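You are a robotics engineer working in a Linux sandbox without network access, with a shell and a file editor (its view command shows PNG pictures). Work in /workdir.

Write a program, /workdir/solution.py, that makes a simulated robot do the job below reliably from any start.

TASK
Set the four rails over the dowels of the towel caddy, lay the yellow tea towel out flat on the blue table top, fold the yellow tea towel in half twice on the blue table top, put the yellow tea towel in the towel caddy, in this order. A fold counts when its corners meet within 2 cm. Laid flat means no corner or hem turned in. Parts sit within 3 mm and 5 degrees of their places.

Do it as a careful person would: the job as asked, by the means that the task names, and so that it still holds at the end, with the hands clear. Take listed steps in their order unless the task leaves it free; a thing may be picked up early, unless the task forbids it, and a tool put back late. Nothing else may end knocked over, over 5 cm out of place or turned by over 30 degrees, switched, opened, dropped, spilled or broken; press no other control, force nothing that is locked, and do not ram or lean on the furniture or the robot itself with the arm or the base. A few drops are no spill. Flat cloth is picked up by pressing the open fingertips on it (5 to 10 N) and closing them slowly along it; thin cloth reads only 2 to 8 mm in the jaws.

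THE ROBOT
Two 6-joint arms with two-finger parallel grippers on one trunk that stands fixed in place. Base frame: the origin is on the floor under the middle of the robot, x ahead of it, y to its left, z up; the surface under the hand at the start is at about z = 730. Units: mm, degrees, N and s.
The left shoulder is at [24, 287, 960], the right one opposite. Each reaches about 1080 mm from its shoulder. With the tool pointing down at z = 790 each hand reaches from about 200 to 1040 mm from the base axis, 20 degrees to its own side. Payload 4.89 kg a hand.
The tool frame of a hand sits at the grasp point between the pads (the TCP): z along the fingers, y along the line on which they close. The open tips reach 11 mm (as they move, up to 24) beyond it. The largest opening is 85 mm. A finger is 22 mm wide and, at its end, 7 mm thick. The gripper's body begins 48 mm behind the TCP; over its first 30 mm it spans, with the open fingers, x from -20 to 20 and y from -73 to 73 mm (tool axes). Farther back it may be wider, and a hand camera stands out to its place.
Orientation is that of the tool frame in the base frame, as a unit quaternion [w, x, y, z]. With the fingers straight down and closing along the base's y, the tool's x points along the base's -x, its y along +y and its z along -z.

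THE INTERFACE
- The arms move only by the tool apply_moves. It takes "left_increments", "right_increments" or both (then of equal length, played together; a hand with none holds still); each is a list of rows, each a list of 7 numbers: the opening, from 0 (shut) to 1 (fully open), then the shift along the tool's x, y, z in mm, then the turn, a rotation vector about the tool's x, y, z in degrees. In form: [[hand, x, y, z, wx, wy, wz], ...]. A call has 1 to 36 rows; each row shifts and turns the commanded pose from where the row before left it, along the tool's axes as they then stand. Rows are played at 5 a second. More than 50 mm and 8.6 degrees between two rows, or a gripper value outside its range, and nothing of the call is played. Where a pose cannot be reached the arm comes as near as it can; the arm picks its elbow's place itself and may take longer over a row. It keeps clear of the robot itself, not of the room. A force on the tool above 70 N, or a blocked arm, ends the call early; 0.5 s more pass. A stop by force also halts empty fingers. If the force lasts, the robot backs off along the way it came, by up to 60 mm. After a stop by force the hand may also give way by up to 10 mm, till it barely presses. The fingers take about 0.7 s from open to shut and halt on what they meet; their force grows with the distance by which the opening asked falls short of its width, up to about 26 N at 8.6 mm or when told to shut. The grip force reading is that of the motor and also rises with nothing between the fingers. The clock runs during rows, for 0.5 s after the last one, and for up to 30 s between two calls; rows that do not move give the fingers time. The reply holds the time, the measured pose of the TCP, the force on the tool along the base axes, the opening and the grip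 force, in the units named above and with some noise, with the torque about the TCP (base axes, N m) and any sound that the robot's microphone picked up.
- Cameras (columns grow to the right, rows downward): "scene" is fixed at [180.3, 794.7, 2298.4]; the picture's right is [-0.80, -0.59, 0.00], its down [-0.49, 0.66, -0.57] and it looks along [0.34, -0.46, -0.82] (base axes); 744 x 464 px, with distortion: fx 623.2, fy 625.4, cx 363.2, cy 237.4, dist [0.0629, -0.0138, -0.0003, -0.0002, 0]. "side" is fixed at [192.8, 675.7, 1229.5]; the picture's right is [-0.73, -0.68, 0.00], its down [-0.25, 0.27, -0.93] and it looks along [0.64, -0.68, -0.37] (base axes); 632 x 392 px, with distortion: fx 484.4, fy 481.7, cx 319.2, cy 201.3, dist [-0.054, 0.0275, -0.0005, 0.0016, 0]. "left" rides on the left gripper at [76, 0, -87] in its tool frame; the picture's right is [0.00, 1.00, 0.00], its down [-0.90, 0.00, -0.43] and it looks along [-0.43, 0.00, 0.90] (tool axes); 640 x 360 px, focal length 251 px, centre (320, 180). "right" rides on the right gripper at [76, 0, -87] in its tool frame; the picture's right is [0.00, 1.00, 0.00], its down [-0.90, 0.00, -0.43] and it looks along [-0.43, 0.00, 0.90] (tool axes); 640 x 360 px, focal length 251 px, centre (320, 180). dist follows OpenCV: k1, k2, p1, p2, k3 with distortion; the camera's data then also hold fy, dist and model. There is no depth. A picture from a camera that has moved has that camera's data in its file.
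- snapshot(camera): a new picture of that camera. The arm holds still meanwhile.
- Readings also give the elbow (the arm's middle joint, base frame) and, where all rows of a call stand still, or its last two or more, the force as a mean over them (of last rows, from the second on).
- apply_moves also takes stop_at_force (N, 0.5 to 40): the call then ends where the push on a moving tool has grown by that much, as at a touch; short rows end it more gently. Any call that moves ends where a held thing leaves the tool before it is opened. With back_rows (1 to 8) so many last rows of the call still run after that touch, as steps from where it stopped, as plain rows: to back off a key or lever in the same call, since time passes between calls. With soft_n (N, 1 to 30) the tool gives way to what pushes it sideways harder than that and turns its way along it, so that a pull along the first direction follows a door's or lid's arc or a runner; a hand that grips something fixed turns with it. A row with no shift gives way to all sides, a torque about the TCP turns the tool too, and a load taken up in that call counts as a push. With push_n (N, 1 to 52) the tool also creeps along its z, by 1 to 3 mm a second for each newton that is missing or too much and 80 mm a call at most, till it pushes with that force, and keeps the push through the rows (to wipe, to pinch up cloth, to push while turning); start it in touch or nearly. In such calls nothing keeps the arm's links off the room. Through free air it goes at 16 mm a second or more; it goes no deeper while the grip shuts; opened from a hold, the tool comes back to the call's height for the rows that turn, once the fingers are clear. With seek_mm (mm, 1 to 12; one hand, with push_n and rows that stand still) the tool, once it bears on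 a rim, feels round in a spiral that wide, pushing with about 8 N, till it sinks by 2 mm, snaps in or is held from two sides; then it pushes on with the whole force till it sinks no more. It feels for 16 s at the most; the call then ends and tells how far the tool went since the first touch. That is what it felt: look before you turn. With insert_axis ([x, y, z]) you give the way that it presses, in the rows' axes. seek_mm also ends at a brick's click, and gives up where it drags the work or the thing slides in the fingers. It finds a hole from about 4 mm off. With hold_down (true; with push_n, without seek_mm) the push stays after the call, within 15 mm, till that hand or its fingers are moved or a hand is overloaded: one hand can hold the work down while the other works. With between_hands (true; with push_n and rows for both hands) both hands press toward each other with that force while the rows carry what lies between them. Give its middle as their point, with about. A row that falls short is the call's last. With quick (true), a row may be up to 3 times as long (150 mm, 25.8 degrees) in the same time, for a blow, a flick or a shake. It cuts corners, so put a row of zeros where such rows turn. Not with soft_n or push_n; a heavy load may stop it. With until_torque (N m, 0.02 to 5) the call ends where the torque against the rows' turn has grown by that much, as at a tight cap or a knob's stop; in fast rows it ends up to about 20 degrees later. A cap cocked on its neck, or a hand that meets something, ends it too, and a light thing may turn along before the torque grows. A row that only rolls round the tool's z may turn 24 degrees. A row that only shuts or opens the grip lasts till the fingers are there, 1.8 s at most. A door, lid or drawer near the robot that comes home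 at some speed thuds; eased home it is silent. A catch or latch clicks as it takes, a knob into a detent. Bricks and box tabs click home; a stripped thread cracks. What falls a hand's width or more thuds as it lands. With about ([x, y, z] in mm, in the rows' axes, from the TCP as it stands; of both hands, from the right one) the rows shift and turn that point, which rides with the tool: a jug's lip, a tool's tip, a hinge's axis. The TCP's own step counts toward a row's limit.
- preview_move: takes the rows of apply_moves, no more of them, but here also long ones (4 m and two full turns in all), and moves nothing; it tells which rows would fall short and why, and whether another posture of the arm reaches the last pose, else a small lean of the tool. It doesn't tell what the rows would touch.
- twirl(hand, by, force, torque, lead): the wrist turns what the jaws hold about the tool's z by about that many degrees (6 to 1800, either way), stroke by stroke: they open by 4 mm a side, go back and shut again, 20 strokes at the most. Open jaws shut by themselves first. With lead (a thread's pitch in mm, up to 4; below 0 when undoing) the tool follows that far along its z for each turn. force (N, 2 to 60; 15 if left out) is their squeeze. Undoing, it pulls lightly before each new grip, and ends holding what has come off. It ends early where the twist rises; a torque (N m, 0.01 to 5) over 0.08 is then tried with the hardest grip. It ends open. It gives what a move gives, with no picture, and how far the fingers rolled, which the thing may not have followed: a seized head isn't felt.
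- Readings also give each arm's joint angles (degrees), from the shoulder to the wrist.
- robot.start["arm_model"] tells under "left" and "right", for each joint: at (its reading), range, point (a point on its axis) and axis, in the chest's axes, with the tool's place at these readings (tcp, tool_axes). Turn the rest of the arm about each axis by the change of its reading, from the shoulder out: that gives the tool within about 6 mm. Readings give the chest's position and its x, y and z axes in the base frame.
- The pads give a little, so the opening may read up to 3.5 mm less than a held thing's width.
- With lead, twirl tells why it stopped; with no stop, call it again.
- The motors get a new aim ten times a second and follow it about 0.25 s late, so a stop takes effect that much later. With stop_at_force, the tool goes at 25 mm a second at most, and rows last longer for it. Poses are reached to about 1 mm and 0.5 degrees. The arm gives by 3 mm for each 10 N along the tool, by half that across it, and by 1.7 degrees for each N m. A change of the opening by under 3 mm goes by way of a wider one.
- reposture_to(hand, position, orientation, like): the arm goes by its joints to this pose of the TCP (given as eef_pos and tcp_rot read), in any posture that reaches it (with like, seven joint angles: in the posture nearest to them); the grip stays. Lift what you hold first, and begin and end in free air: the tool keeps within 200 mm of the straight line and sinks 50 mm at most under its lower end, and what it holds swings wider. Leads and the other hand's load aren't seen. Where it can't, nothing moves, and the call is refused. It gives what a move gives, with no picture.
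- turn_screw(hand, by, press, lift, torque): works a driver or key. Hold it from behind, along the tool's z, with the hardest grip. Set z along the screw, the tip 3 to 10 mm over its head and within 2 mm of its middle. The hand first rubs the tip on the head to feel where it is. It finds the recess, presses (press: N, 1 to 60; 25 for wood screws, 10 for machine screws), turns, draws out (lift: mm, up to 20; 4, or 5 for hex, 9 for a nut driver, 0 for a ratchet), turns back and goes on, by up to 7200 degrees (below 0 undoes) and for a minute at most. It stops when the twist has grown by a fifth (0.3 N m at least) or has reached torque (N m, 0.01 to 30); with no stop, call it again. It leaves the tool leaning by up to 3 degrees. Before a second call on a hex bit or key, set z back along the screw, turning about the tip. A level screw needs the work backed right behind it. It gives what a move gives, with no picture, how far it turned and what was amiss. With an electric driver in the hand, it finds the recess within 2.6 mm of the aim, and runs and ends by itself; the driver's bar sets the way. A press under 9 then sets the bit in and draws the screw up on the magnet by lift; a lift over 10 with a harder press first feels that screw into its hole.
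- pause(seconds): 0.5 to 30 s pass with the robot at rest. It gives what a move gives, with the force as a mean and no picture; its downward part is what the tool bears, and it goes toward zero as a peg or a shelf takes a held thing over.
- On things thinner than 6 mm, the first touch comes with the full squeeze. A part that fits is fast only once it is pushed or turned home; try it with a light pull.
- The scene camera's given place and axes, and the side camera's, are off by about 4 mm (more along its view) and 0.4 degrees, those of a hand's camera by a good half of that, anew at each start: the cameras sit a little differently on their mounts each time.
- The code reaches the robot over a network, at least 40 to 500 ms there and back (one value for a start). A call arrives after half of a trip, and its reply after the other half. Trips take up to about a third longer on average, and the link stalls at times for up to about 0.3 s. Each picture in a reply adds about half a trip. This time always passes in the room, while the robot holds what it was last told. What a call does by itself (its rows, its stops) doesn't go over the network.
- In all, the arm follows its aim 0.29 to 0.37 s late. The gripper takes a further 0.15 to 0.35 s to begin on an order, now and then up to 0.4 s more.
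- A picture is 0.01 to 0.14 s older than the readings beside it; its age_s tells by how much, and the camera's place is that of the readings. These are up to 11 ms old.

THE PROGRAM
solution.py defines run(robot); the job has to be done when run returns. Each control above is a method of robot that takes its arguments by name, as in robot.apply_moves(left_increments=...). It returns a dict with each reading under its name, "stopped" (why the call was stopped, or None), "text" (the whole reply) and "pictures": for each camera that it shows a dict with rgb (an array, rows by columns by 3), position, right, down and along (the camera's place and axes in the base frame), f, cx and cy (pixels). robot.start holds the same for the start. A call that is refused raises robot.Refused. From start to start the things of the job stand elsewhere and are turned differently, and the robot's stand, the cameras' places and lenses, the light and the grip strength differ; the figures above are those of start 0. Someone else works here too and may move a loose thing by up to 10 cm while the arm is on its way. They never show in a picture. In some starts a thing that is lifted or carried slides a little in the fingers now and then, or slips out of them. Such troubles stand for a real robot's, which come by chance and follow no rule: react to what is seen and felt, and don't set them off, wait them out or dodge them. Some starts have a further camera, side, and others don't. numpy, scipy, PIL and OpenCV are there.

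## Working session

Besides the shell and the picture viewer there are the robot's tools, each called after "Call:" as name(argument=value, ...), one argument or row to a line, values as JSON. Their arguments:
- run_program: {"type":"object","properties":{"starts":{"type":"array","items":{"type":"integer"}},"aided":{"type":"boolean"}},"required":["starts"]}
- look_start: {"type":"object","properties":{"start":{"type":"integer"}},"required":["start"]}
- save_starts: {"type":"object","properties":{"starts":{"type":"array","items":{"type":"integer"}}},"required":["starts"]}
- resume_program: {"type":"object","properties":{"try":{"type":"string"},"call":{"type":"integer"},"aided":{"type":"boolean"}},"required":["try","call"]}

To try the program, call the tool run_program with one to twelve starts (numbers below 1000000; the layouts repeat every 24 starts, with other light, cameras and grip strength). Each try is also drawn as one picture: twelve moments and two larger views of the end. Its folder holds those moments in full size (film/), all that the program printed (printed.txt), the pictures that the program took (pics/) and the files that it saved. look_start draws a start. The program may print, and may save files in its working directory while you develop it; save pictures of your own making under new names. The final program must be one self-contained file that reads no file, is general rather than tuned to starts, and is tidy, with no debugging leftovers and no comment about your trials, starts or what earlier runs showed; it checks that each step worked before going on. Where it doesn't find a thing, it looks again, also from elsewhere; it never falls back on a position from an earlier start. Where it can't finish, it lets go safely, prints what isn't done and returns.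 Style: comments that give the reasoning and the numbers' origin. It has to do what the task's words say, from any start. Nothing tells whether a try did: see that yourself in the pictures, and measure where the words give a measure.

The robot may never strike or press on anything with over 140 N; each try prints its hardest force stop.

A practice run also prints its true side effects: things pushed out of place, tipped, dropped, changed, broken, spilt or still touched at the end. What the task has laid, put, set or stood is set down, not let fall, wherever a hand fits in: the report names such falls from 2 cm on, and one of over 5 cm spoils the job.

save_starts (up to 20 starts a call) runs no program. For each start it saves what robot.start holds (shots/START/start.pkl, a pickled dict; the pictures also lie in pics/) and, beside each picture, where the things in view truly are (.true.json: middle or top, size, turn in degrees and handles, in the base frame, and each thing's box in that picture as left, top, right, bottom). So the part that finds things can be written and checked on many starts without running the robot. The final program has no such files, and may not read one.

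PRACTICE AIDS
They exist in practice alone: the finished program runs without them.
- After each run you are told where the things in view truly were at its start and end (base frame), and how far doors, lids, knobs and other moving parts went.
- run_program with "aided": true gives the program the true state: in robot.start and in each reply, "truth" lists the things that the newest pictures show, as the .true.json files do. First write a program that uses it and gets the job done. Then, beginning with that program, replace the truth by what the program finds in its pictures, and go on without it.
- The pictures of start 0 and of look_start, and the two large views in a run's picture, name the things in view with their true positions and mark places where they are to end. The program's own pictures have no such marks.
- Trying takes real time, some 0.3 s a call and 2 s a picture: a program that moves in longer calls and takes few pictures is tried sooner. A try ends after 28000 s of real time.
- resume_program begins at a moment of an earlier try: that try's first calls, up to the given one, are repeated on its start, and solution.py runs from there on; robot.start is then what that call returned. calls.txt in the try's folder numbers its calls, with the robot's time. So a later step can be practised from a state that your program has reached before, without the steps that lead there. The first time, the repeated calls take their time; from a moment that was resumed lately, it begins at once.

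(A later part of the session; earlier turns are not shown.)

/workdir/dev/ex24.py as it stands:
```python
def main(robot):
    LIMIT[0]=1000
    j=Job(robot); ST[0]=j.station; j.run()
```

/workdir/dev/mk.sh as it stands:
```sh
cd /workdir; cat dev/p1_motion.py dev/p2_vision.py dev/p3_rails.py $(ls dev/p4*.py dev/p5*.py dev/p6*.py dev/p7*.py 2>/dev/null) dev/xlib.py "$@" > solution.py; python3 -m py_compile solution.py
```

```bash
cd /workdir && cat dev/p4_outline.py dev/p7_job.py dev/p6_fold.py
```

```text
# ---------------------------------------------------------------- seeing the towel

Corner = collections.namedtuple("Corner", "tip inward")


def largest_part(mask, weight=None):
    labels, count = ndimage.label(mask)
    sizes = ndimage.sum(mask if weight is None else weight, labels, np.arange(1, count + 1))
    return labels == 1 + np.argmax(sizes) if count else mask


def within(mask, radius):
    return ndimage.distance_transform_edt(~mask) <= radius if mask.any() else mask


class Top:
    """The free part of the blue table top, left of the caddy, as seen from above."""

    CELL = 2.0

    def __init__(self, view, middle, right):
        self.low = np.array([middle[0] - 400, right])
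        plan = grid(self.low, middle + [340, 520], self.CELL)
        redness, yellowness = view.read(view.redness, plan, TABLE), view.read(view.yellowness, plan, TABLE)
        # Against the blue in this very view, the grey floor is warmer by 0.35, and by 0.2 in its glare.
        warmth, seen = redness + yellowness, view.sees(plan, TABLE)
        warmth -= np.median(np.r_[warmth[seen & (warmth < 0.2)], 0])
        blue = largest_part(ndimage.binary_opening((warmth < 0.17) & seen, iterations=3))
        if blue.mean() < 0.15:
            raise Trouble("the blue table top is not to be seen")
        self.right = right
        # Where the towel covers the edge, the blue begins later; the edge is where most of it begins at once.
        begins = np.where(blue, plan[..., 0], np.inf).min(0)[blue.any(0)]
        together = np.abs(begins - begins[begins < begins.min() + 60, None]) < 3
        self.near = begins[together[together.sum(1).argmax()]].mean() - self.CELL / 2
        self.left = np.percentile(np.where(blue, plan[..., 1], -np.inf).max(1)[blue.any(1)], 70)
        inside = (plan[..., 0] > self.near + 3) & (plan[..., 1] < self.left - 6)
        self.free = inside & ndimage.binary_fill_holes(within(yellowness > 0.5, 8) | blue)
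        self.free &= ~within(inside & ~self.free, 2)

    def covers(self, xy):
        return ndimage.map_coordinates(self.free, np.moveaxis((xy - self.low) / self.CELL, -1, 0), order=0)

    def towel_in(self, view, distance):
        """Which pixels show the towel, when it is about this far from the camera."""
        pixels = grid((0, 0), view.clear.shape, 1.0)[..., ::-1]
        on_blue = self.covers(view.ground(pixels, TABLE))
        # Before the blue top, what is warm and bright and lies beside the yellow is one of the white stripes.
        # Elsewhere only the yellow itself tells the towel from wood, floor and paper.
        yellow = (view.yellowness > np.where(on_blue, 0.46, 0.72)) & (view.redness > 0.1) & (view.clear > 0)
        yellow = ndimage.binary_opening(yellow, iterations=2) | (yellow & ndimage.binary_erosion(on_blue, iterations=4))
        stripe = 14 * view.f / distance
        white = on_blue & (view.yellowness + view.redness > 0.25) & (view.light + view.redness > np.where(view.yellowness > 0.45, 0, 0.2))
        bridged = ~within(~within(yellow, stripe), stripe)
        mask = (bridged | (white & within(yellow, 1.8 * stripe))) & (view.clear > 0)
        return ndimage.binary_fill_holes(largest_part(mask, yellow))


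def hanging_corner(view, mask, under, bite, bias):
    """Where to grip the lowest corner of a towel that hangs `under` this xy, or None.

    One view gives only the ray; the point is where that ray passes the line the towel hangs on.
    `bias` favours one side, so that two views agree on one of two corners that hang equally low.
    """
    rays = view.ray(np.argwhere(mask)[:, ::-1])
    ahead = under - view.position[:2]
    points = view.position + rays * (ahead @ ahead / (rays[:, :2] @ ahead))[:, None]
    points = points[np.linalg.norm(points[:, :2] - under, axis=1) < 160]
    if len(points) < 100:
        return None
    tip = points[np.argmin(points[:, 2] + bias * points[:, :2] @ across(unit(ahead)))]
    near = points[np.linalg.norm(points - tip, axis=1) < 1.5 * bite]
    return tip + bite * unit(near.mean(0) - tip + UP)


def stripe_slant(view, xy, radius):
    """Near 1 if the stripes around xy run from near left to far right, near -1 if they run the other way."""
    plan = grid(xy - radius, xy + radius, 1.5)
    stripes = view.read(view.yellowness, plan, TABLE + 6)
    cloth = ndimage.binary_erosion(view.sees(plan, TABLE + 6) & (view.read(view.redness, plan, TABLE + 6) > 0.15), iterations=4)
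    dx, dy = (ndimage.gaussian_filter(stripes, 2.0, order=o)[cloth] for o in ((1, 0), (0, 1)))
    return 2 * dx @ dy / (dx @ dx + dy @ dy + 1e-9)


def crossing(starts, points):
    """The point nearest to the rays from `starts` through `points`, and by how much they miss it."""
    flatten = [np.eye(3) - np.outer(unit(p - s), unit(p - s)) for s, p in zip(starts, points)]
    point = np.linalg.solve(sum(flatten), sum(F @ s for F, s in zip(flatten, starts)))
    return point, max(np.linalg.norm(F @ (point - s)) for F, s in zip(flatten, starts))


class Outline:
    """The lying towel as one view shows it, drawn on the plane at height z."""

    CELL = 1.5

    def __init__(self, view, top, z=TABLE + 3):
        self.plan = plan = grid((top.near - 90, top.right - 300), (top.near + 560, top.left + 200), self.CELL)
        mask = top.towel_in(view, 1.1 * (view.position[2] - z))
        self.mask = largest_part(view.read(mask, plan, z) > 0.5)
        self.points = plan[self.mask]
        self.area = len(self.points) * self.CELL ** 2
        if self.area < 0.02 * TOWEL.prod():
            raise Trouble("the towel is not to be seen")
        self.whole = not (within(self.mask, 3) & ~view.sees(plan, z)).any()
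        self.rim = plan[self.mask & ~ndimage.binary_erosion(self.mask)]

    def corner(self, outward):
        """The tip that stands out farthest this way, and the way in from it."""
        tip = self.rim[np.argmax(self.rim @ outward)]
        near = self.points[np.linalg.norm(self.points - tip, axis=1) < 55]
        return Corner(tip, unit(near.mean(0) - tip))

    def box(self):
        """Middle, heading of the longer side, and (length, width) of the smallest rectangle around it."""
        middle, size, angle = cv2.minAreaRect(self.rim.astype(np.float32))
        return np.array(middle), angle + (90 if size[1] > size[0] else 0), np.sort(size)[::-1]

    def axes(self):
        """The directions of that rectangle's sides that point most nearly ahead and to the left."""
        ahead = direction(wrap(self.box()[1], 90))
        return ahead, across(ahead)

    def side(self, outward):
        """The two ends, left first, of the side that faces the robot (-1) or away from it (1)."""
        ahead, left = self.axes()
        return np.array([self.corner(s * left + 1.5 * outward * ahead).tip for s in (1, -1)])

    def hems(self):
        """The lengths of the far, near, left and right side, from tip to tip."""
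        far, near = self.side(1), self.side(-1)
        return np.linalg.norm([far[0] - far[1], near[0] - near[1], *(far - near)], axis=1)

    def stray(self, *points):
        """How far the line through these points strays from the rim."""
        line = np.vstack([np.linspace(a, b, 60) for a, b in zip(points, points[1:])])
        return spatial.cKDTree(self.rim).query(line)[0].max()

    def slack(self):
        """How far the rectangle around the towel stands off from it; a turned-in corner or hem shows here."""
        corners = cv2.boxPoints(cv2.minAreaRect(self.rim.astype(np.float32)))
        return self.stray(*corners, corners[0])

    def bluntness(self):
        """How much the worst corner lacks of a right angle's tip, judged by the 70 mm of hem on either side."""
        ahead, left = self.axes()
        lacks = []
        for a, b in itertools.product((ahead, -ahead), (left, -left)):
            out = self.rim @ np.array([a, b]).T
            tip = out[np.argmax(out.sum(1))]
            lacks.append((out[(out > tip - 70).all(1)].max(0) - tip).sum() / np.sqrt(2))
        return max(lacks)


# ---------------------------------------------------------------- the job

STEPS = ("setting the four rails", "laying the towel out flat", "folding it twice", "putting it in the caddy")


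class Job:
    def __init__(self, robot):
        self.station = Station(robot)
        self.rails = Rails(self.station)
        self.cloth = None
        self.open_steps = STEPS

    def work(self):
        for hand in HANDS:
            self.station.calibrate(hand)
        self.rails.run()
        self.open_steps = STEPS[1:]
        NOTE("RAILS", self.station.arms.now["time"])
        self.work_towel()
        self.open_steps = STEPS[:1]
        self.station.find_caddy()
        for side in range(4):
            self.rails.check_seat(slot(self.station.caddy, side))

    def work_towel(self):
        """A fold that has gone wrong cannot be mended, so the towel is then spread and folded anew."""
        holder = None
        for _ in range(5):
            if holder is None:
                with contextlib.suppress(Trouble):                  # the towel may be lying over the caddy
                    self.station.find_caddy()
                self.station.park("right")
                self.cloth = Cloth(self.station)
            flat = Spreader(self.cloth).run(holder)
            NOTE("FLAT", self.station.arms.now["time"])
            folder = Folder(self.cloth)
            try:
                self.open_steps = STEPS[2:]
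                packet = folder.fold(flat)
                self.open_steps = STEPS[3:]
                return folder.put_away(packet)
            except Trouble as trouble:
                print("folding:", trouble); NOTE("TROUBLE", str(trouble)[:110])
                holder = self.cloth.recover()
                self.open_steps = STEPS[1:]
        raise Trouble("the folds do not come out right")

    def run(self):
        try:
            self.work()
            print("The rails are set, and the towel lies folded in the caddy."); NOTE("DONE", self.station.arms.now["time"])
        except Trouble as trouble:
            print("Not done: %s (%s)." % (", ".join(self.open_steps), trouble)); NOTE("GAVE UP", trouble)
            with contextlib.suppress(Trouble):
                self.cloth.put_down() if self.cloth else self.rails.free_hands()
        for hand in HANDS:
            with contextlib.suppress(Trouble):
                self.station.park(hand)


def run(robot):
    Job(robot).run()


# ---------------------------------------------------------------- folding and putting away

STRIP = TOWEL / [1, 2]
PACKET = TOWEL / 2


class Folder:
    """Folds the flat towel, long hem to long hem and then end to end, and lays it in the caddy."""

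    def __init__(self, cloth):
        self.cloth, self.arms, self.station = cloth, cloth.arms, cloth.station

    def fold(self, flat):
        """Both folds; returns the outline of the packet."""
        self.attempt(self.first_fold, flat, TOWEL)
        strip = self.measure(STRIP)
        for _ in range(3):
            if abs(wrap(strip.box()[1], 180)) > 12:
                self.swing_strip(strip)
                strip = self.measure(STRIP)
        self.attempt(self.second_fold, strip, STRIP)
        return self.measure(PACKET)

    def put_away(self, packet):
        self.swing_packet(packet)
        self.station.park("left")
        self.station.find_caddy()
        self.attempt(self.stow, self.measure(PACKET), PACKET)
        self.station.park("left")
        caddy = self.station.caddy
        stowed = Outline(self.station.look("right", caddy[:2] + [60, 0], 450), self.cloth.top, BOARD_TOP + 8)
        beyond = (np.abs((stowed.rim - caddy[:2]) @ rotation2(caddy[2])) - BOARD / 2 + RAIL_THICK).max()
        SHOW(self.station.view("right"), stowed); REP(stowed); NOTE("STOWED", round(beyond, 1))
        if beyond > 8 or stowed.area < 0.65 * PACKET.prod():
            raise Trouble("the towel does not lie folded inside the caddy")

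    def attempt(self, step, outline, size):
        """A missed grip leaves the towel as it was, so the step is tried again after a new look."""
        for _ in range(3):
            try:
                NOTE("STEP", step.__name__)
                return step(outline)
            except Missed as missed:
                print("folding:", missed); NOTE("MISSED", missed)
                self.cloth.recover()
                outline = self.measure(size)
        raise Trouble("the towel cannot be gripped")

    def measure(self, size):
        """The towel's outline, if it has this size; corners that miss each other make it larger."""
        self.station.park("right")
        outline = self.cloth.survey()
        if np.abs(outline.box()[2] - size).max() > 19:
            raise Trouble("the towel's corners do not meet")
        return outline

    def first_fold(self, flat):
        """Hung from the middles of its short hems, the towel falls into two equal halves."""
        cloth = self.cloth
        far, near = flat.side(1), flat.side(-1)
        middles = (far + near) / 2
        left = unit(middles[0] - middles[1])
        grip = {h: m - 14 * SIDE[h] * left for h, m in zip(HANDS, middles)}
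        for h in HANDS:
            cloth.pinch(h, grip[h], heading(-left), opening=52)
        span, (x, y) = np.linalg.norm(grip["left"] - grip["right"]) - 4, middles.mean(0)
        R = {h: pitched(h, 0, splay=0) for h in HANDS}
        cloth.abreast(y, span, R, (x - cloth.near, 40), (x - cloth.near, 185))
        cloth.iron(cloth.lane, span, R, STRIP[1], STRIP[1] + 12)
        cloth.let_go(*HANDS, away=(30, 0), opening=20)

    def swing_strip(self, strip):
        """Turn the strip by a quarter, so that one end can be taken at the table's edge."""
        cloth = self.cloth
        middle, angle, _ = strip.box()
        angle = wrap(angle - 45, 180) + 45
        goal = np.array([cloth.near + 260, cloth.middle])
        # The fingertips turn with the cloth, or they would twist it. It gets away from the edge early.
        cloth.draw(**{h: [(middle + np.sin(k * np.pi / 2) * (goal - middle) + arm * direction((1 - k) * angle), -k * angle)
                          for k in np.linspace(0, 1, 7)] for h, arm in (("left", 90), ("right", -160))})

    def second_fold(self, strip):
        """Take the near end and carry it over to the far one."""
        cloth, arms = self.cloth, self.arms
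        y, span = cloth.take_near_side(strip, layers=2, overhang=21)
        cloth.lift_near_side(y, span, (-50, 130, 35), (-70, 225, 20), (30, 240, 0))
        ends = cloth.outline(self.station.view("left")).side(1)
        left = unit(ends[0] - ends[1])
        ahead = -across(left)
        NOTE("far", ends.round().tolist()); TRUTH("arc2")
        R = {h: turn(UP, heading(ahead)) @ pitched(h, 0) for h in HANDS}

        def toward(corner, *way):
            goal = {"left": corner - INSET * left, "right": corner - (INSET + span) * left}
            arms.follow({h: [cloth.reach(h, goal[h] - short * ahead, z, R[h], axis=R[h][:, 1]) for short, z in way] for h in HANDS},
                        step=20, rest=1)

        toward(ends[0], (140, 170), (85, 85))
        # The lower half may have been drawn along on the way, so its corner is found once more.
        corner = cloth.outline(self.station.view("left")).corner(ahead + 0.6 * left).tip
        NOTE("far", corner.round()); TRUTH("arc2")
        toward(corner if np.linalg.norm(corner - ends[0]) < 60 else ends[0], (33, 14))
        cloth.let_go(*HANDS, away=30 * ahead, opening=19)

    def swing_packet(self, packet):
        """Turn the packet's open end to the table's edge: held there, none of its four layers can shift."""
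        cloth = self.cloth
        middle, angle, _ = packet.box()
        by = 180 - wrap(angle, 180)
        turning = np.array([cloth.near + 165, cloth.middle])
        cloth.draw(opening=FULL_OPENING, left=[(middle, -90), (turning, -80), (turning, by - 90), (turning - [15, 40], by - 90)])

    def stow(self, packet):
        """Draw the packet into the caddy over its near rail."""
        cloth, caddy = self.cloth, self.station.caddy
        y, span = cloth.take_near_side(packet, layers=4, overhang=28)
        cloth.lift_near_side(y, span, (60, 300, 0))
        along = direction(caddy[2])

        def over_caddy(*way, **options):
            cloth.carry(**{h: [(caddy[:2] + x * along + SIDE[h] * span / 2 * across(along), z, turn(UP, caddy[2]) @ pitched(h, 0)) for x, z in way]
                           for h in HANDS}, **options)

        over_caddy((-140, 300), (-180, 300), (-180, 240), (-110, 205), (20, 105), step=20)
        over_caddy((84, 28), step=5, guarded=True)
        TRUTH("down", "left")
        cloth.let_go(*HANDS, away=28 * along, opening=20)
```

```bash
cd /workdir && cat dev/p5_towel.py
```

```text
# ---------------------------------------------------------------- handling the towel

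TIPS = 24.0                            # the shut fingertips end this far beyond the TCP
BITE = 22.0                            # a hanging corner is gripped this far in from its tip
INSET = 18.0                           # a hem is gripped this far from its ends: half a finger, and a margin
LAYER = 1.1                            # what each layer of cloth adds to the opening that the shut jaws read
THINNEST = 0.85                        # shut on nothing, the jaws read less than this
SIDE = {"left": 1, "right": -1}


def pitched(hand, degrees, splay=18.0):
    """Closing along x with the fingers swung forward and the wrist outward.

    Both cameras are on the left of their hands; on the right, the right one would meet the caddy.
    """
    return turn([0, 1, 0], -degrees) @ facing(-90, SIDE[hand] * splay)


class Cloth:
    """Looking at the towel, gripping it and drawing it along. Places are those of the fingertips."""

    def __init__(self, station):
        self.station, self.arms = station, station.arms
        self.measure_top()

    def measure_top(self):
        caddy = self.station.caddy
        right = caddy[1] + np.abs(rotation2(caddy[2])[1]) @ BOARD / 2
        middle = np.array([caddy[0], right + 320])
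        self.top = Top(self.station.look("left", middle, 600), middle, right)
        self.near, self.right, self.left = self.top.near, self.top.right, self.top.left
        # The towel is spread 40 mm from the caddy: room for a finger, and still in the right hand's reach.
        self.lane = min(self.right + 40 + TOWEL[0] / 2, (self.right + self.left) / 2)
        # Once it is narrower, it is worked on where both hands reach alike.
        self.middle = max(self.right + 185, 180)
        NOTE("top", round(self.near), round(self.right), round(self.left))

    def outline(self, view):
        o = Outline(view, self.top)
        SHOW(view, o)
        return o

    def survey(self):
        """The whole towel as the left hand sees it, or else as much of it as can be seen."""
        middle = np.array([self.near + 182, self.lane])
        seen = []
        for offset, height, yaw in (((0, 0), 600, 0), ((-60, 0), 600, 0), ((70, 0), 600, 0), ((0, -280), 600, 0), ((0, 120), 600, -90)):
            view = self.station.look("left", middle + offset, height, yaw)
            with contextlib.suppress(Trouble):
                seen.append(self.outline(view))
                if seen[-1].area > 0.06 * TOWEL.prod() and seen[-1].whole:
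                    REP(seen[-1])
                    return seen[-1]
        if not seen:
            raise Trouble("the towel is not to be seen")
        REP(max(seen, key=lambda outline: outline.area))
        return max(seen, key=lambda outline: outline.area)

    def reach(self, hand, xy, height, R, axis=None):
        """The waypoint that puts the fingertips `height` over the table at xy, leaning R if it must."""
        tips = at(xy, TABLE + height)
        R = self.arms.lean(hand, tips - TIPS * R[:, 2], R, axis)
        return tips - TIPS * R[:, 2], R

    def tips(self, hand):
        p, R = self.arms.aim[hand]
        return p + TIPS * R[:, 2] - TABLE * UP

    def span(self):
        return np.linalg.norm(self.tips("left") - self.tips("right"))

    def holds(self, hand, layers=1):
        return self.arms.opening[hand] == 0 and self.arms.width(hand) > THINNEST + (layers - 1) * 0.9 * LAYER

    def carry(self, step=30, guarded=False, **routes):
        """Move what the hands hold through waypoints (xy, height, orientation)."""
        options = {"stop_at_force": 12} if guarded else {}
        if self.arms.follow({h: [self.reach(h, *w) for w in route] for h, route in routes.items()}, step=step, **options):
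            raise Trouble("the hands met something")
        if not all(self.holds(h) for h in routes):
            raise Slipped("the towel is not in the fingers")

    def abreast(self, y, span, R, *way, step=25):
        """Carry with the hands side by side through (distance behind the table's edge, height)."""
        self.carry(**{h: [((self.near + x, y + SIDE[h] * span / 2), z, R[h]) for x, z in way] for h in HANDS}, step=step)

    def iron(self, y, span, R, hang, end, height=16, pull=0):
        """Lay down what hangs between the hands by drawing it up over the table's edge.

        Set down from above, a hem may be tucked under; the edge strokes it out instead. A level `pull`
        at the end makes the held hem lean forward, the way it is to fall.
        """
        rest = hang - pull
        self.abreast(y, span, R, (-28, hang + 15), (-28, rest - 85), (0.37 * rest, 0.5 * rest), (end - pull, height), (end, height), step=20)

    def stretch(self, span):
        """Part the hands until the cloth between them is taut; tells how far apart they got."""
        arms = self.arms
        shift = unit(self.tips("left") - self.tips("right")) * (span - self.span()) / 2
        arms.follow({h: [(arms.aim[h][0] + SIDE[h] * shift,)] for h in HANDS}, step=5, stop_at_force=2.5)
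        NOTE("stretch", span, self.span().round(), arms.force("left"), arms.force("right"), [arms.width(h) for h in HANDS])
        if not all(self.holds(h) for h in HANDS):
            raise Slipped("the towel has been pulled out of the fingers")
        return self.span()

    def pinch(self, hand, xy, yaw, opening=50.0):
        """Press the open fingertips on the cloth and shut them slowly along it."""
        arms = self.arms
        # Both fingers must touch, so the hand may lean about the closing line only.
        p, R = self.reach(hand, xy, 0, facing(yaw), axis=facing(yaw)[:, 1])
        # It turns where it reaches in any posture, which is up to 850 mm from its base.
        out = (p - arms.base[hand])[:2]
        easy = at(p[:2] - unit(out) * max(np.linalg.norm(out) - 850, 0), np.clip(arms.aim[hand][0][2], p[2] + 100, p[2] + 140))
        far_out = np.linalg.norm((arms.aim[hand][0] - arms.base[hand])[:2]) > 900
        arms.follow({hand: [(easy, None if far_out else R, opening), (easy, R), (p + 70 * UP,)]})
        arms.go(hand, p - 20 * UP, step=6, stop_at_force=4)
        down = [float(v) for v in R.T @ -UP]
        arms.follow({hand: [(None, None, opening * k / 3) for k in (3, 2, 1, 0)]}, push_n=7, insert_axis=down)
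        arms.go(hand, arms.aim[hand][0] + 12 * UP, R)
        NOTE("pinch", hand, np.round(xy), round(yaw), arms.width(hand))
        if not self.holds(hand):
            raise Missed("the pinch took no cloth")

    def let_go(self, *hands, away=(0, 0), rise=3.0, opening=24.0):
        """Open, and leave sideways first, so that a hem that stands between the fingers is stroked down."""
        arms = self.arms
        arms.follow({h: [(None, None, opening)] + [self.reach(h, self.tips(h)[:2] + away, self.tips(h)[2] + up, arms.aim[h][1]) for up in (rise, 110)]
                     for h in hands}, step=24)

    def draw(self, opening=0.0, **paths):
        """Press the fingertips lightly on the cloth and draw it along a path of (xy, yaw)."""
        arms = self.arms
        # A leaning hand must still push straight down, or it judders and loses the cloth. A call takes one
        # such direction only, so both hands lean alike.
        tilt = max(arms.tilt_for(h, [(at(xy, TABLE + TIPS), yaw) for xy, yaw in path], most=40) for h, path in paths.items())
        down = [float(v) for v in facing(0, tilt).T @ -UP]

        def route(hand, steps, height):
            return [self.reach(hand, xy, height, facing(yaw, tilt)) for xy, yaw in paths[hand][steps]]

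        arms.follow({h: [(*route(h, np.s_[:1], 90)[0], opening)] + route(h, np.s_[:1], 30) for h in paths})
        for h in paths:
            arms.follow({h: route(h, np.s_[:1], -25)}, step=6, stop_at_force=3)
        arms.follow({h: route(h, np.s_[1:], self.tips(h)[2] - 0.5) for h in paths}, step=12, push_n=5, insert_axis=down)
        arms.follow({h: route(h, np.s_[-1:], 90) for h in paths})

    def draw_side(self, ends, inset, x):
        """Press `inset` from the side with these ends, and draw that side to x, square to the table."""
        middle, half = ends.mean(0), np.linalg.norm(ends[0] - ends[1]) / 2
        yaw = heading(ends[0] - ends[1]) - 90
        start = middle + inset * direction(yaw)
        if half > 150:
            self.draw(**{h: [(start + SIDE[h] * (half - 50) * direction(yaw + 90), 0), ((x + inset, self.lane + SIDE[h] * (half - 50)), 0)]
                         for h in HANDS})
        else:
            self.draw(opening=FULL_OPENING, left=[(start, yaw), ((x + inset, max(middle[1], self.right + half + 50)), 0)])

    def at_edge(self, y, width):
        """Where the towel's left and right rim cross the table's edge."""
        points = self.outline(self.station.look("left", np.array([self.near + 30, y]), 260 + width / 3)).points
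        bands = [points[np.abs(points[:, 0] - self.near - x) < 12, 1] for x in (20, 90)]
        if min(len(band) for band in bands) < 500 or abs(np.ptp(bands[0]) - width) > 45:
            raise Missed("the towel does not lie at the table's edge")
        # The part that hangs over is not seen well, so the rims are carried on from farther in.
        first, second = (np.percentile(band, (99.7, 0.3)) for band in bands)
        return dict(zip(HANDS, first + np.clip((first - second) / 2, -7, 7)))

    def take_near_side(self, outline, layers, overhang):
        """Draw the near side out over the table's edge and grip it there, one finger above and one below.

        Unlike a pinch from above this takes every layer and leaves no pleat. Returns the grips' middle and span.
        """
        arms = self.arms
        near = outline.side(-1)
        self.draw_side(near, 60, self.near - overhang)
        ends = self.at_edge(self.lane if layers == 1 else near[:, 1].mean(), np.linalg.norm(near[0] - near[1]))
        NOTE("ends", {h: round(y) for h, y in ends.items()}); TRUTH("edge")

        def lower_tip(hand, back, height, opening):
            R = pitched(hand, 50)
            upward = R[:, 1] * np.sign(R[2, 1])
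            beyond = TIPS - 13 * (opening / FULL_OPENING) ** 2
            return at((self.near - back, ends[hand] - SIDE[hand] * INSET), TABLE + height) - beyond * R[:, 2] + opening / 2 * upward, R, opening

        def move(*way, **options):
            return arms.follow({h: [lower_tip(h, *w) for w in way] for h in HANDS}, **options)

        # The overhang droops, so the lower finger comes up under it close to the edge. Should it catch
        # under the table top, it tries again a little farther out.
        move((45, 90, 74), (45, -44, 74), rest=1)
        for back in (6, 10, 14):
            move((back + 6, -44, 74), (back, -42, 74), step=16)
            if not move((back, -14, 74), (back + 1, 7, 74), step=5, stop_at_force=6):
                move(*[(back + 1, 7, opening) for opening in range(60, -1, -10)], rest=3)
                break
        NOTE("overhang", layers, back, [arms.width(h) for h in HANDS], [arms.force(h) for h in HANDS])
        if not all(self.holds(h, layers) for h in HANDS):
            arms.follow({h: [(None, None, max(arms.opening[h], 30))] + [(arms.aim[h][0] + [-55, 0, up],) for up in (0, 130)] for h in HANDS})
            self.draw_side(np.array([(self.near - overhang, ends[h]) for h in HANDS]), 60, self.near + 20)
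            raise Missed("the fingers did not get all of the near side")
        return (ends["left"] + ends["right"]) / 2, ends["left"] - ends["right"] - 2 * INSET

    def lift_near_side(self, y, span, *way):
        """Go on from that grip through (distance behind the edge, height, pitch), the fingers turning down."""
        self.carry(**{h: [((self.near + x, y + SIDE[h] * span / 2), z, pitched(h, pitch)) for x, z, pitch in ((0, 30, 50), *way)]
                      for h in HANDS}, step=25)

    def recover(self, keep="right"):
        """After trouble: bring the towel over the table, and leave it in one hand at most, which is returned."""
        arms = self.arms
        shut = [h for h in HANDS if arms.opening[h] == 0]
        lifted = any(self.tips(h)[2] > 45 or self.tips(h)[0] < self.near + 10 for h in shut)
        if lifted:
            for h in set(HANDS) - set(shut):
                self.back_off(h)
            with contextlib.suppress(Trouble):
                y = np.clip(np.mean([self.tips(h)[1] for h in shut]), self.lane - 100, self.lane)
                self.carry(**{h: [(self.tips(h)[:2], self.tips(h)[2] + 40, arms.aim[h][1]),
                                  ((self.near + 180, y + SIDE[h] * 130 * (len(shut) - 1)), 330, arms.aim[h][1])] for h in shut})
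        holder = next((h for h in (keep, *HANDS) if lifted and self.holds(h)), None)
        for h in HANDS:
            if h != holder:
                self.back_off(h)
        return holder

    def put_down(self):
        """Leave the towel on the table, however it lies."""
        holder = self.recover()
        if holder:
            with contextlib.suppress(Trouble):
                self.carry(**{holder: [((self.near + 200, self.lane - 40), 40, self.arms.aim[holder][1])]})
            self.back_off(holder)

    def back_off(self, hand):
        """Open, draw the fingers back out of the cloth and park."""
        arms = self.arms
        with contextlib.suppress(Trouble):
            p, R = arms.aim[hand]
            arms.follow({hand: [(None, None, max(arms.opening[hand], 40)), (p - 60 * R[:, 2] + 10 * UP,)]})
        arms.get_clear(hand, TABLE + 200)
        with contextlib.suppress(Trouble):
            self.station.park(hand)


class Spreader:
    """Lays the towel out flat.

    The lowest point of a hanging towel is a corner, and the lowest under a corner is the opposite one.
    Laid down by those two, it shows the other two as tips, which gives the ends of a long hem.
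    """

    def __init__(self, cloth):
        self.cloth, self.arms, self.station = cloth, cloth.arms, cloth.station
        self.R = {}                            # how each hand is turned while it holds the towel
        self.sides = itertools.cycle((20, -50, 100, -120))      # a heap is tried from another side each time

    def run(self, holder=None):
        """Look, take the step that the towel's state calls for, and look again; returns the flat towel's outline."""
        cloth = self.cloth
        passes = draws = 0
        for attempt in range(24):
            try:
                outline = None if holder else cloth.survey()
                if holder or not self.lies_spread(outline):
                    passes = draws = 0
                    self.lay_by_corners(holder or self.pinch_heap(outline))
                elif outline.rim[:, 0].min() < cloth.near + 4 and draws < 3:
                    draws += 1
                    self.draw_in(outline)
                elif self.lies_flat(outline):
                    return outline
                elif passes < (3 if outline.box()[2][0] > TOWEL[0] - 22 else 1) and self.near_hem_open(outline):
                    passes, draws = passes + 1, 0
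                    self.lay_by_near_hem(outline)
                else:
                    passes = draws = 0
                    self.lay_by_corners(self.pinch_heap(outline))
                holder = None
                self.station.park("right")
            except Trouble as trouble:
                print("spreading:", str(trouble)[:90], N[0]); NOTE("TROUBLE", str(trouble)[:110])
                holder = cloth.recover(keep=HANDS[attempt % 2])
        raise Trouble("the towel does not come to lie flat")

    @staticmethod
    def lies_spread(outline):
        return outline.area > 0.6 * TOWEL.prod() and abs(wrap(outline.box()[1] - 90, 180)) < 25

    @staticmethod
    def lies_flat(outline):
        # The cloth bends in steps of some 30 mm, so a turned-in hem takes that much off its size and a
        # turned-in corner 20 mm off the tip. Blur adds 5 mm to the size and rounds a tip by up to 10.
        sized = (np.abs(outline.box()[2] - TOWEL - 5) < 13).all() and (outline.hems() > 0.96 * TOWEL.repeat(2)).all()
        return sized and outline.slack() < 22 and outline.bluntness() < 15

    @staticmethod
    def near_hem_open(outline):
        ends = outline.side(-1)
        return 380 < np.linalg.norm(ends[0] - ends[1]) < 510 and outline.stray(*ends) < 30

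    def draw_in(self, outline):
        """Draw a spread towel wholly on to the table, pressing as far from its far hem as it stands being pushed."""
        ahead, left = outline.axes()
        far = (outline.rim @ ahead).max() * ahead + outline.box()[0] @ left * left
        ends = far + np.outer((1, -1), left) * outline.box()[2][0] / 2
        self.cloth.draw_side(ends, -110, max(self.cloth.near + TOWEL[1] + 24, far[0] + 15))

    def pinch_heap(self, outline):
        """Pinch the towel a little inside its rim, where it is in the left hand's easy reach."""
        cloth = self.cloth
        depth = ndimage.distance_transform_edt(outline.mask)[outline.mask] * outline.CELL
        points, middle = outline.points, outline.points.mean(0)
        easy = np.array([cloth.near + 135, cloth.lane - 40])
        cost = 5 * np.abs(depth - 28) - points @ direction(heading(easy - middle) + next(self.sides))
        cost += 10 * np.linalg.norm(points - np.clip(points, (cloth.near + 40, cloth.right + 50), (cloth.near + 330, cloth.left - 40)), axis=1)
        caddy = self.station.caddy
        cost += 1e4 * (np.abs((np.abs((points - caddy[:2]) @ rotation2(caddy[2])) - BOARD / 2 + RAIL_THICK / 2).max(1)) < 60)      # keep off the rails
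        spot = points[np.argmin(cost)]
        cloth.pinch("left", spot, wrap(heading(middle - spot) + 90, 180), opening=45)
        return "left"

    def eye(self, hand, under, yaw, bias):
        """Look at what hangs `under` this xy from 300 mm away and 30 degrees above, so that the blue top lies behind it."""
        view = self.station.look(hand, under + 178 * direction(yaw), 240, yaw, tilt=52)
        mask = self.cloth.top.towel_in(view, 340)
        point = hanging_corner(view, mask, under, BITE, bias)
        SHOW2(view, mask, point)
        return view.position, point

    def hang(self, holder, under, height, step=20):
        self.cloth.carry(**{holder: [(under, height, self.R[holder])]}, step=step)

    def find_lowest(self, holder, taker, under, yaw, bias):
        """Bring the lowest corner close over the table and find it in two views; None if they disagree."""
        for _ in range(5):
            first, seen = self.eye(taker, under, yaw - 18, bias)
            if seen is not None and abs(seen[2] - TABLE - 85) < 30:
                break
            height = self.cloth.tips(holder)[2] - (110 if seen is None else seen[2] - TABLE - 85)
            if not 200 < height < 700:
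                raise Trouble("the hanging towel is not to be seen")
            self.hang(holder, under, height)
        second, again = self.eye(taker, under, yaw + 18, bias)
        if seen is None or again is None:
            return None
        point, miss = crossing((first, second), (seen, again))
        NOTE("tip", point.round(), "miss", round(miss, 1), "length", round(self.cloth.tips(holder)[2] + TABLE - point[2]))
        return point if miss < 8 and np.linalg.norm(point[:2] - under) < 130 and point[2] > TABLE + 30 else None

    def take_lowest(self, holder, taker):
        """Hang the towel from one hand and grip its lowest corner with the other; returns the drop between them."""
        cloth, arms = self.cloth, self.arms
        under = np.array([cloth.near + 145, cloth.right + (190 if holder == "left" else 140)])
        start = cloth.tips(holder)
        cloth.carry(**{holder: [(start[:2], max(start[2], 300), self.R[holder]), (under, 630, self.R[holder])]}, step=40)
        for swing, bias in ((0, 0), (25, 0.5), (-22, -0.5), (10, 0.3)):
            yaw = (40 if taker == "right" else -10) + swing
            point = self.find_lowest(holder, taker, under, yaw, bias)
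            if point is None:
                continue
            # The camera hangs some 55 mm under the taking hand, and the right one comes over the caddy's rails.
            lift = max(TABLE + (110 if taker == "right" else 75) - point[2], 0)
            if lift > 3:
                self.hang(holder, under, cloth.tips(holder)[2] + lift, step=10)
            R = self.R[taker] = facing(yaw, 65)
            grip = point + lift * UP + 2 * R[:, 2]
            arms.follow({taker: [(grip - 130 * R[:, 2], R), (grip - 60 * R[:, 2],)]})
            arms.go(taker, grip, step=12)
            arms.go(taker, opening=0)
            NOTE("took", taker, arms.width(taker))
            if cloth.holds(taker) and not cloth.holds(taker, layers=6):
                return cloth.tips(holder)[2] + TABLE - grip[2]
            arms.follow({taker: [(None, None, FULL_OPENING), (grip - 130 * R[:, 2],)]})
        raise Trouble("the hanging corner could not be gripped")

    def take_diagonal(self, holder):
        """From any hold to two opposite corners in the hands; returns how far apart these are."""
        cloth, arms = self.cloth, self.arms
        self.R[holder] = arms.aim[holder][1]
        for handed in range(4):
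            taker = HANDS[holder == "left"]
            drop = self.take_lowest(holder, taker)
            # The diagonal is 610 mm, less two bites; a long hem would end under 480.
            if handed and drop > 440:
                cloth.abreast(cloth.lane - 30, drop - 70, self.R, (180, 350), step=30)
                if cloth.stretch(600) > 490:
                    return cloth.span()
            cloth.abreast(cloth.lane - 30, max(0.6 * drop, 220), self.R, (180, 300), step=30)
            p, R = arms.aim[holder]
            arms.follow({holder: [(None, None, 60), (p - 60 * R[:, 2],), (p - 120 * R[:, 2] + 60 * UP,)]})
            holder = taker
        raise Trouble("two opposite corners were not found")

    def take_long_hem(self, holder):
        """From two opposite corners to the two ends of a long hem; returns how far apart these are."""
        cloth = self.cloth
        span = self.take_diagonal(holder) - 15
        TRUTH("diagonal", "scene")
        self.R = {"left": facing(-50, 30), "right": facing(60, 15)}
        y = cloth.right + 25 + span / 2
        cloth.iron(y, span, self.R, 270, 295, height=50)
        cloth.carry(left=[((cloth.near + 300, y + span / 2), 16, facing(-90, 15))], step=12)
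        cloth.let_go("left", away=(0, 35), opening=40)
        # Two flaps now lie one on the other, tips toward the robot. The upper one must be lifted: the lower
        # one would take the other along, draped over its hem. The stripes in the middle tell which is which.
        view = self.station.look("left", np.array([cloth.near + 170, y + 40]), 560)
        flaps = cloth.outline(view)
        if flaps.area < 0.2 * TOWEL.prod():
            raise Trouble("the towel does not lie where it was laid")
        slant = stripe_slant(view, flaps.points.mean(0) + [10, 0], 45)
        taker = "right" if slant > 0 else "left"
        end = flaps.corner(direction(80))
        ends = {"left": end.tip, "right": cloth.tips("right")[:2]}
        mate = ends[HANDS[taker == "left"]]
        corner = flaps.corner(direction(180 - 25 * SIDE[taker]))
        if np.linalg.norm(corner.tip - mate) < 360:                 # the lower flap's tip; the upper one stands out beside it
            corner = flaps.corner(SIDE[taker] * across(unit(ends[taker] - corner.tip)))
        apart = np.linalg.norm(corner.tip - mate)
        NOTE("flap slant", round(slant, 2), taker, corner.tip.round(), round(apart), round(heading(corner.inward))); TRUTH("flaps")
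        if corner.tip[0] > cloth.near + 200 or not 360 < apart < 530:
            raise Trouble("the other end of the long hem does not lie open")
        if taker == "right":
            cloth.pinch("left", end.tip + 35 * end.inward, -90, opening=60)
            cloth.let_go("right", opening=40)
        cloth.pinch(taker, corner.tip + 32 * corner.inward, wrap(heading(corner.inward), 180) - 90)
        self.R["left"] = pitched("left", 0)
        self.R[taker] = pitched(taker, 0)
        cloth.abreast(cloth.lane, 300, self.R, (200, 200))
        cloth.abreast(cloth.lane, 370, self.R, (180, 420))
        span = cloth.stretch(500)
        TRUTH("hem", "scene")
        if not 380 < span < 490:
            raise Trouble("the hands do not hold the two ends of a long hem")
        return span

    def lay_by_corners(self, holder):
        cloth = self.cloth
        span = self.take_long_hem(holder) - 8
        # The right camera passes over the caddy's rails, so the hands stay up.
        cloth.iron(cloth.lane, span, self.R, TOWEL[1] - BITE, 290, height=40, pull=50)
        cloth.let_go(*HANDS, away=(25, 0), opening=40)

    def lay_by_near_hem(self, outline):
        """Turn the towel over by its near hem: what was turned in at the far one hangs free and falls open."""
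        cloth = self.cloth
        y, span = cloth.take_near_side(outline, layers=1, overhang=18)
        cloth.lift_near_side(y, span, (-28, 130, 35), (-28, 260, 10), (-28, 370, 0))
        TRUTH("hung", "scene")
        # It is let go with 50 mm still over the edge: farther in, the right hand runs out of reach.
        cloth.iron(cloth.lane, span, {h: pitched(h, 0) for h in HANDS}, TOWEL[1] - 10, 278, height=17, pull=50)
        cloth.let_go(*HANDS, away=(42, 0), rise=-2, opening=20)
```

```bash
cd /workdir && sed -i 's/outline.hems() > 0.96 \* TOWEL/outline.hems() > 0.95 * TOWEL/' dev/p5_towel.py && sed -i 's/LIMIT\[0\]=1000/LIMIT[0]=1300/' dev/ex24.py && sh dev/mk.sh dev/ex24.py
```

```text
(no output)
```

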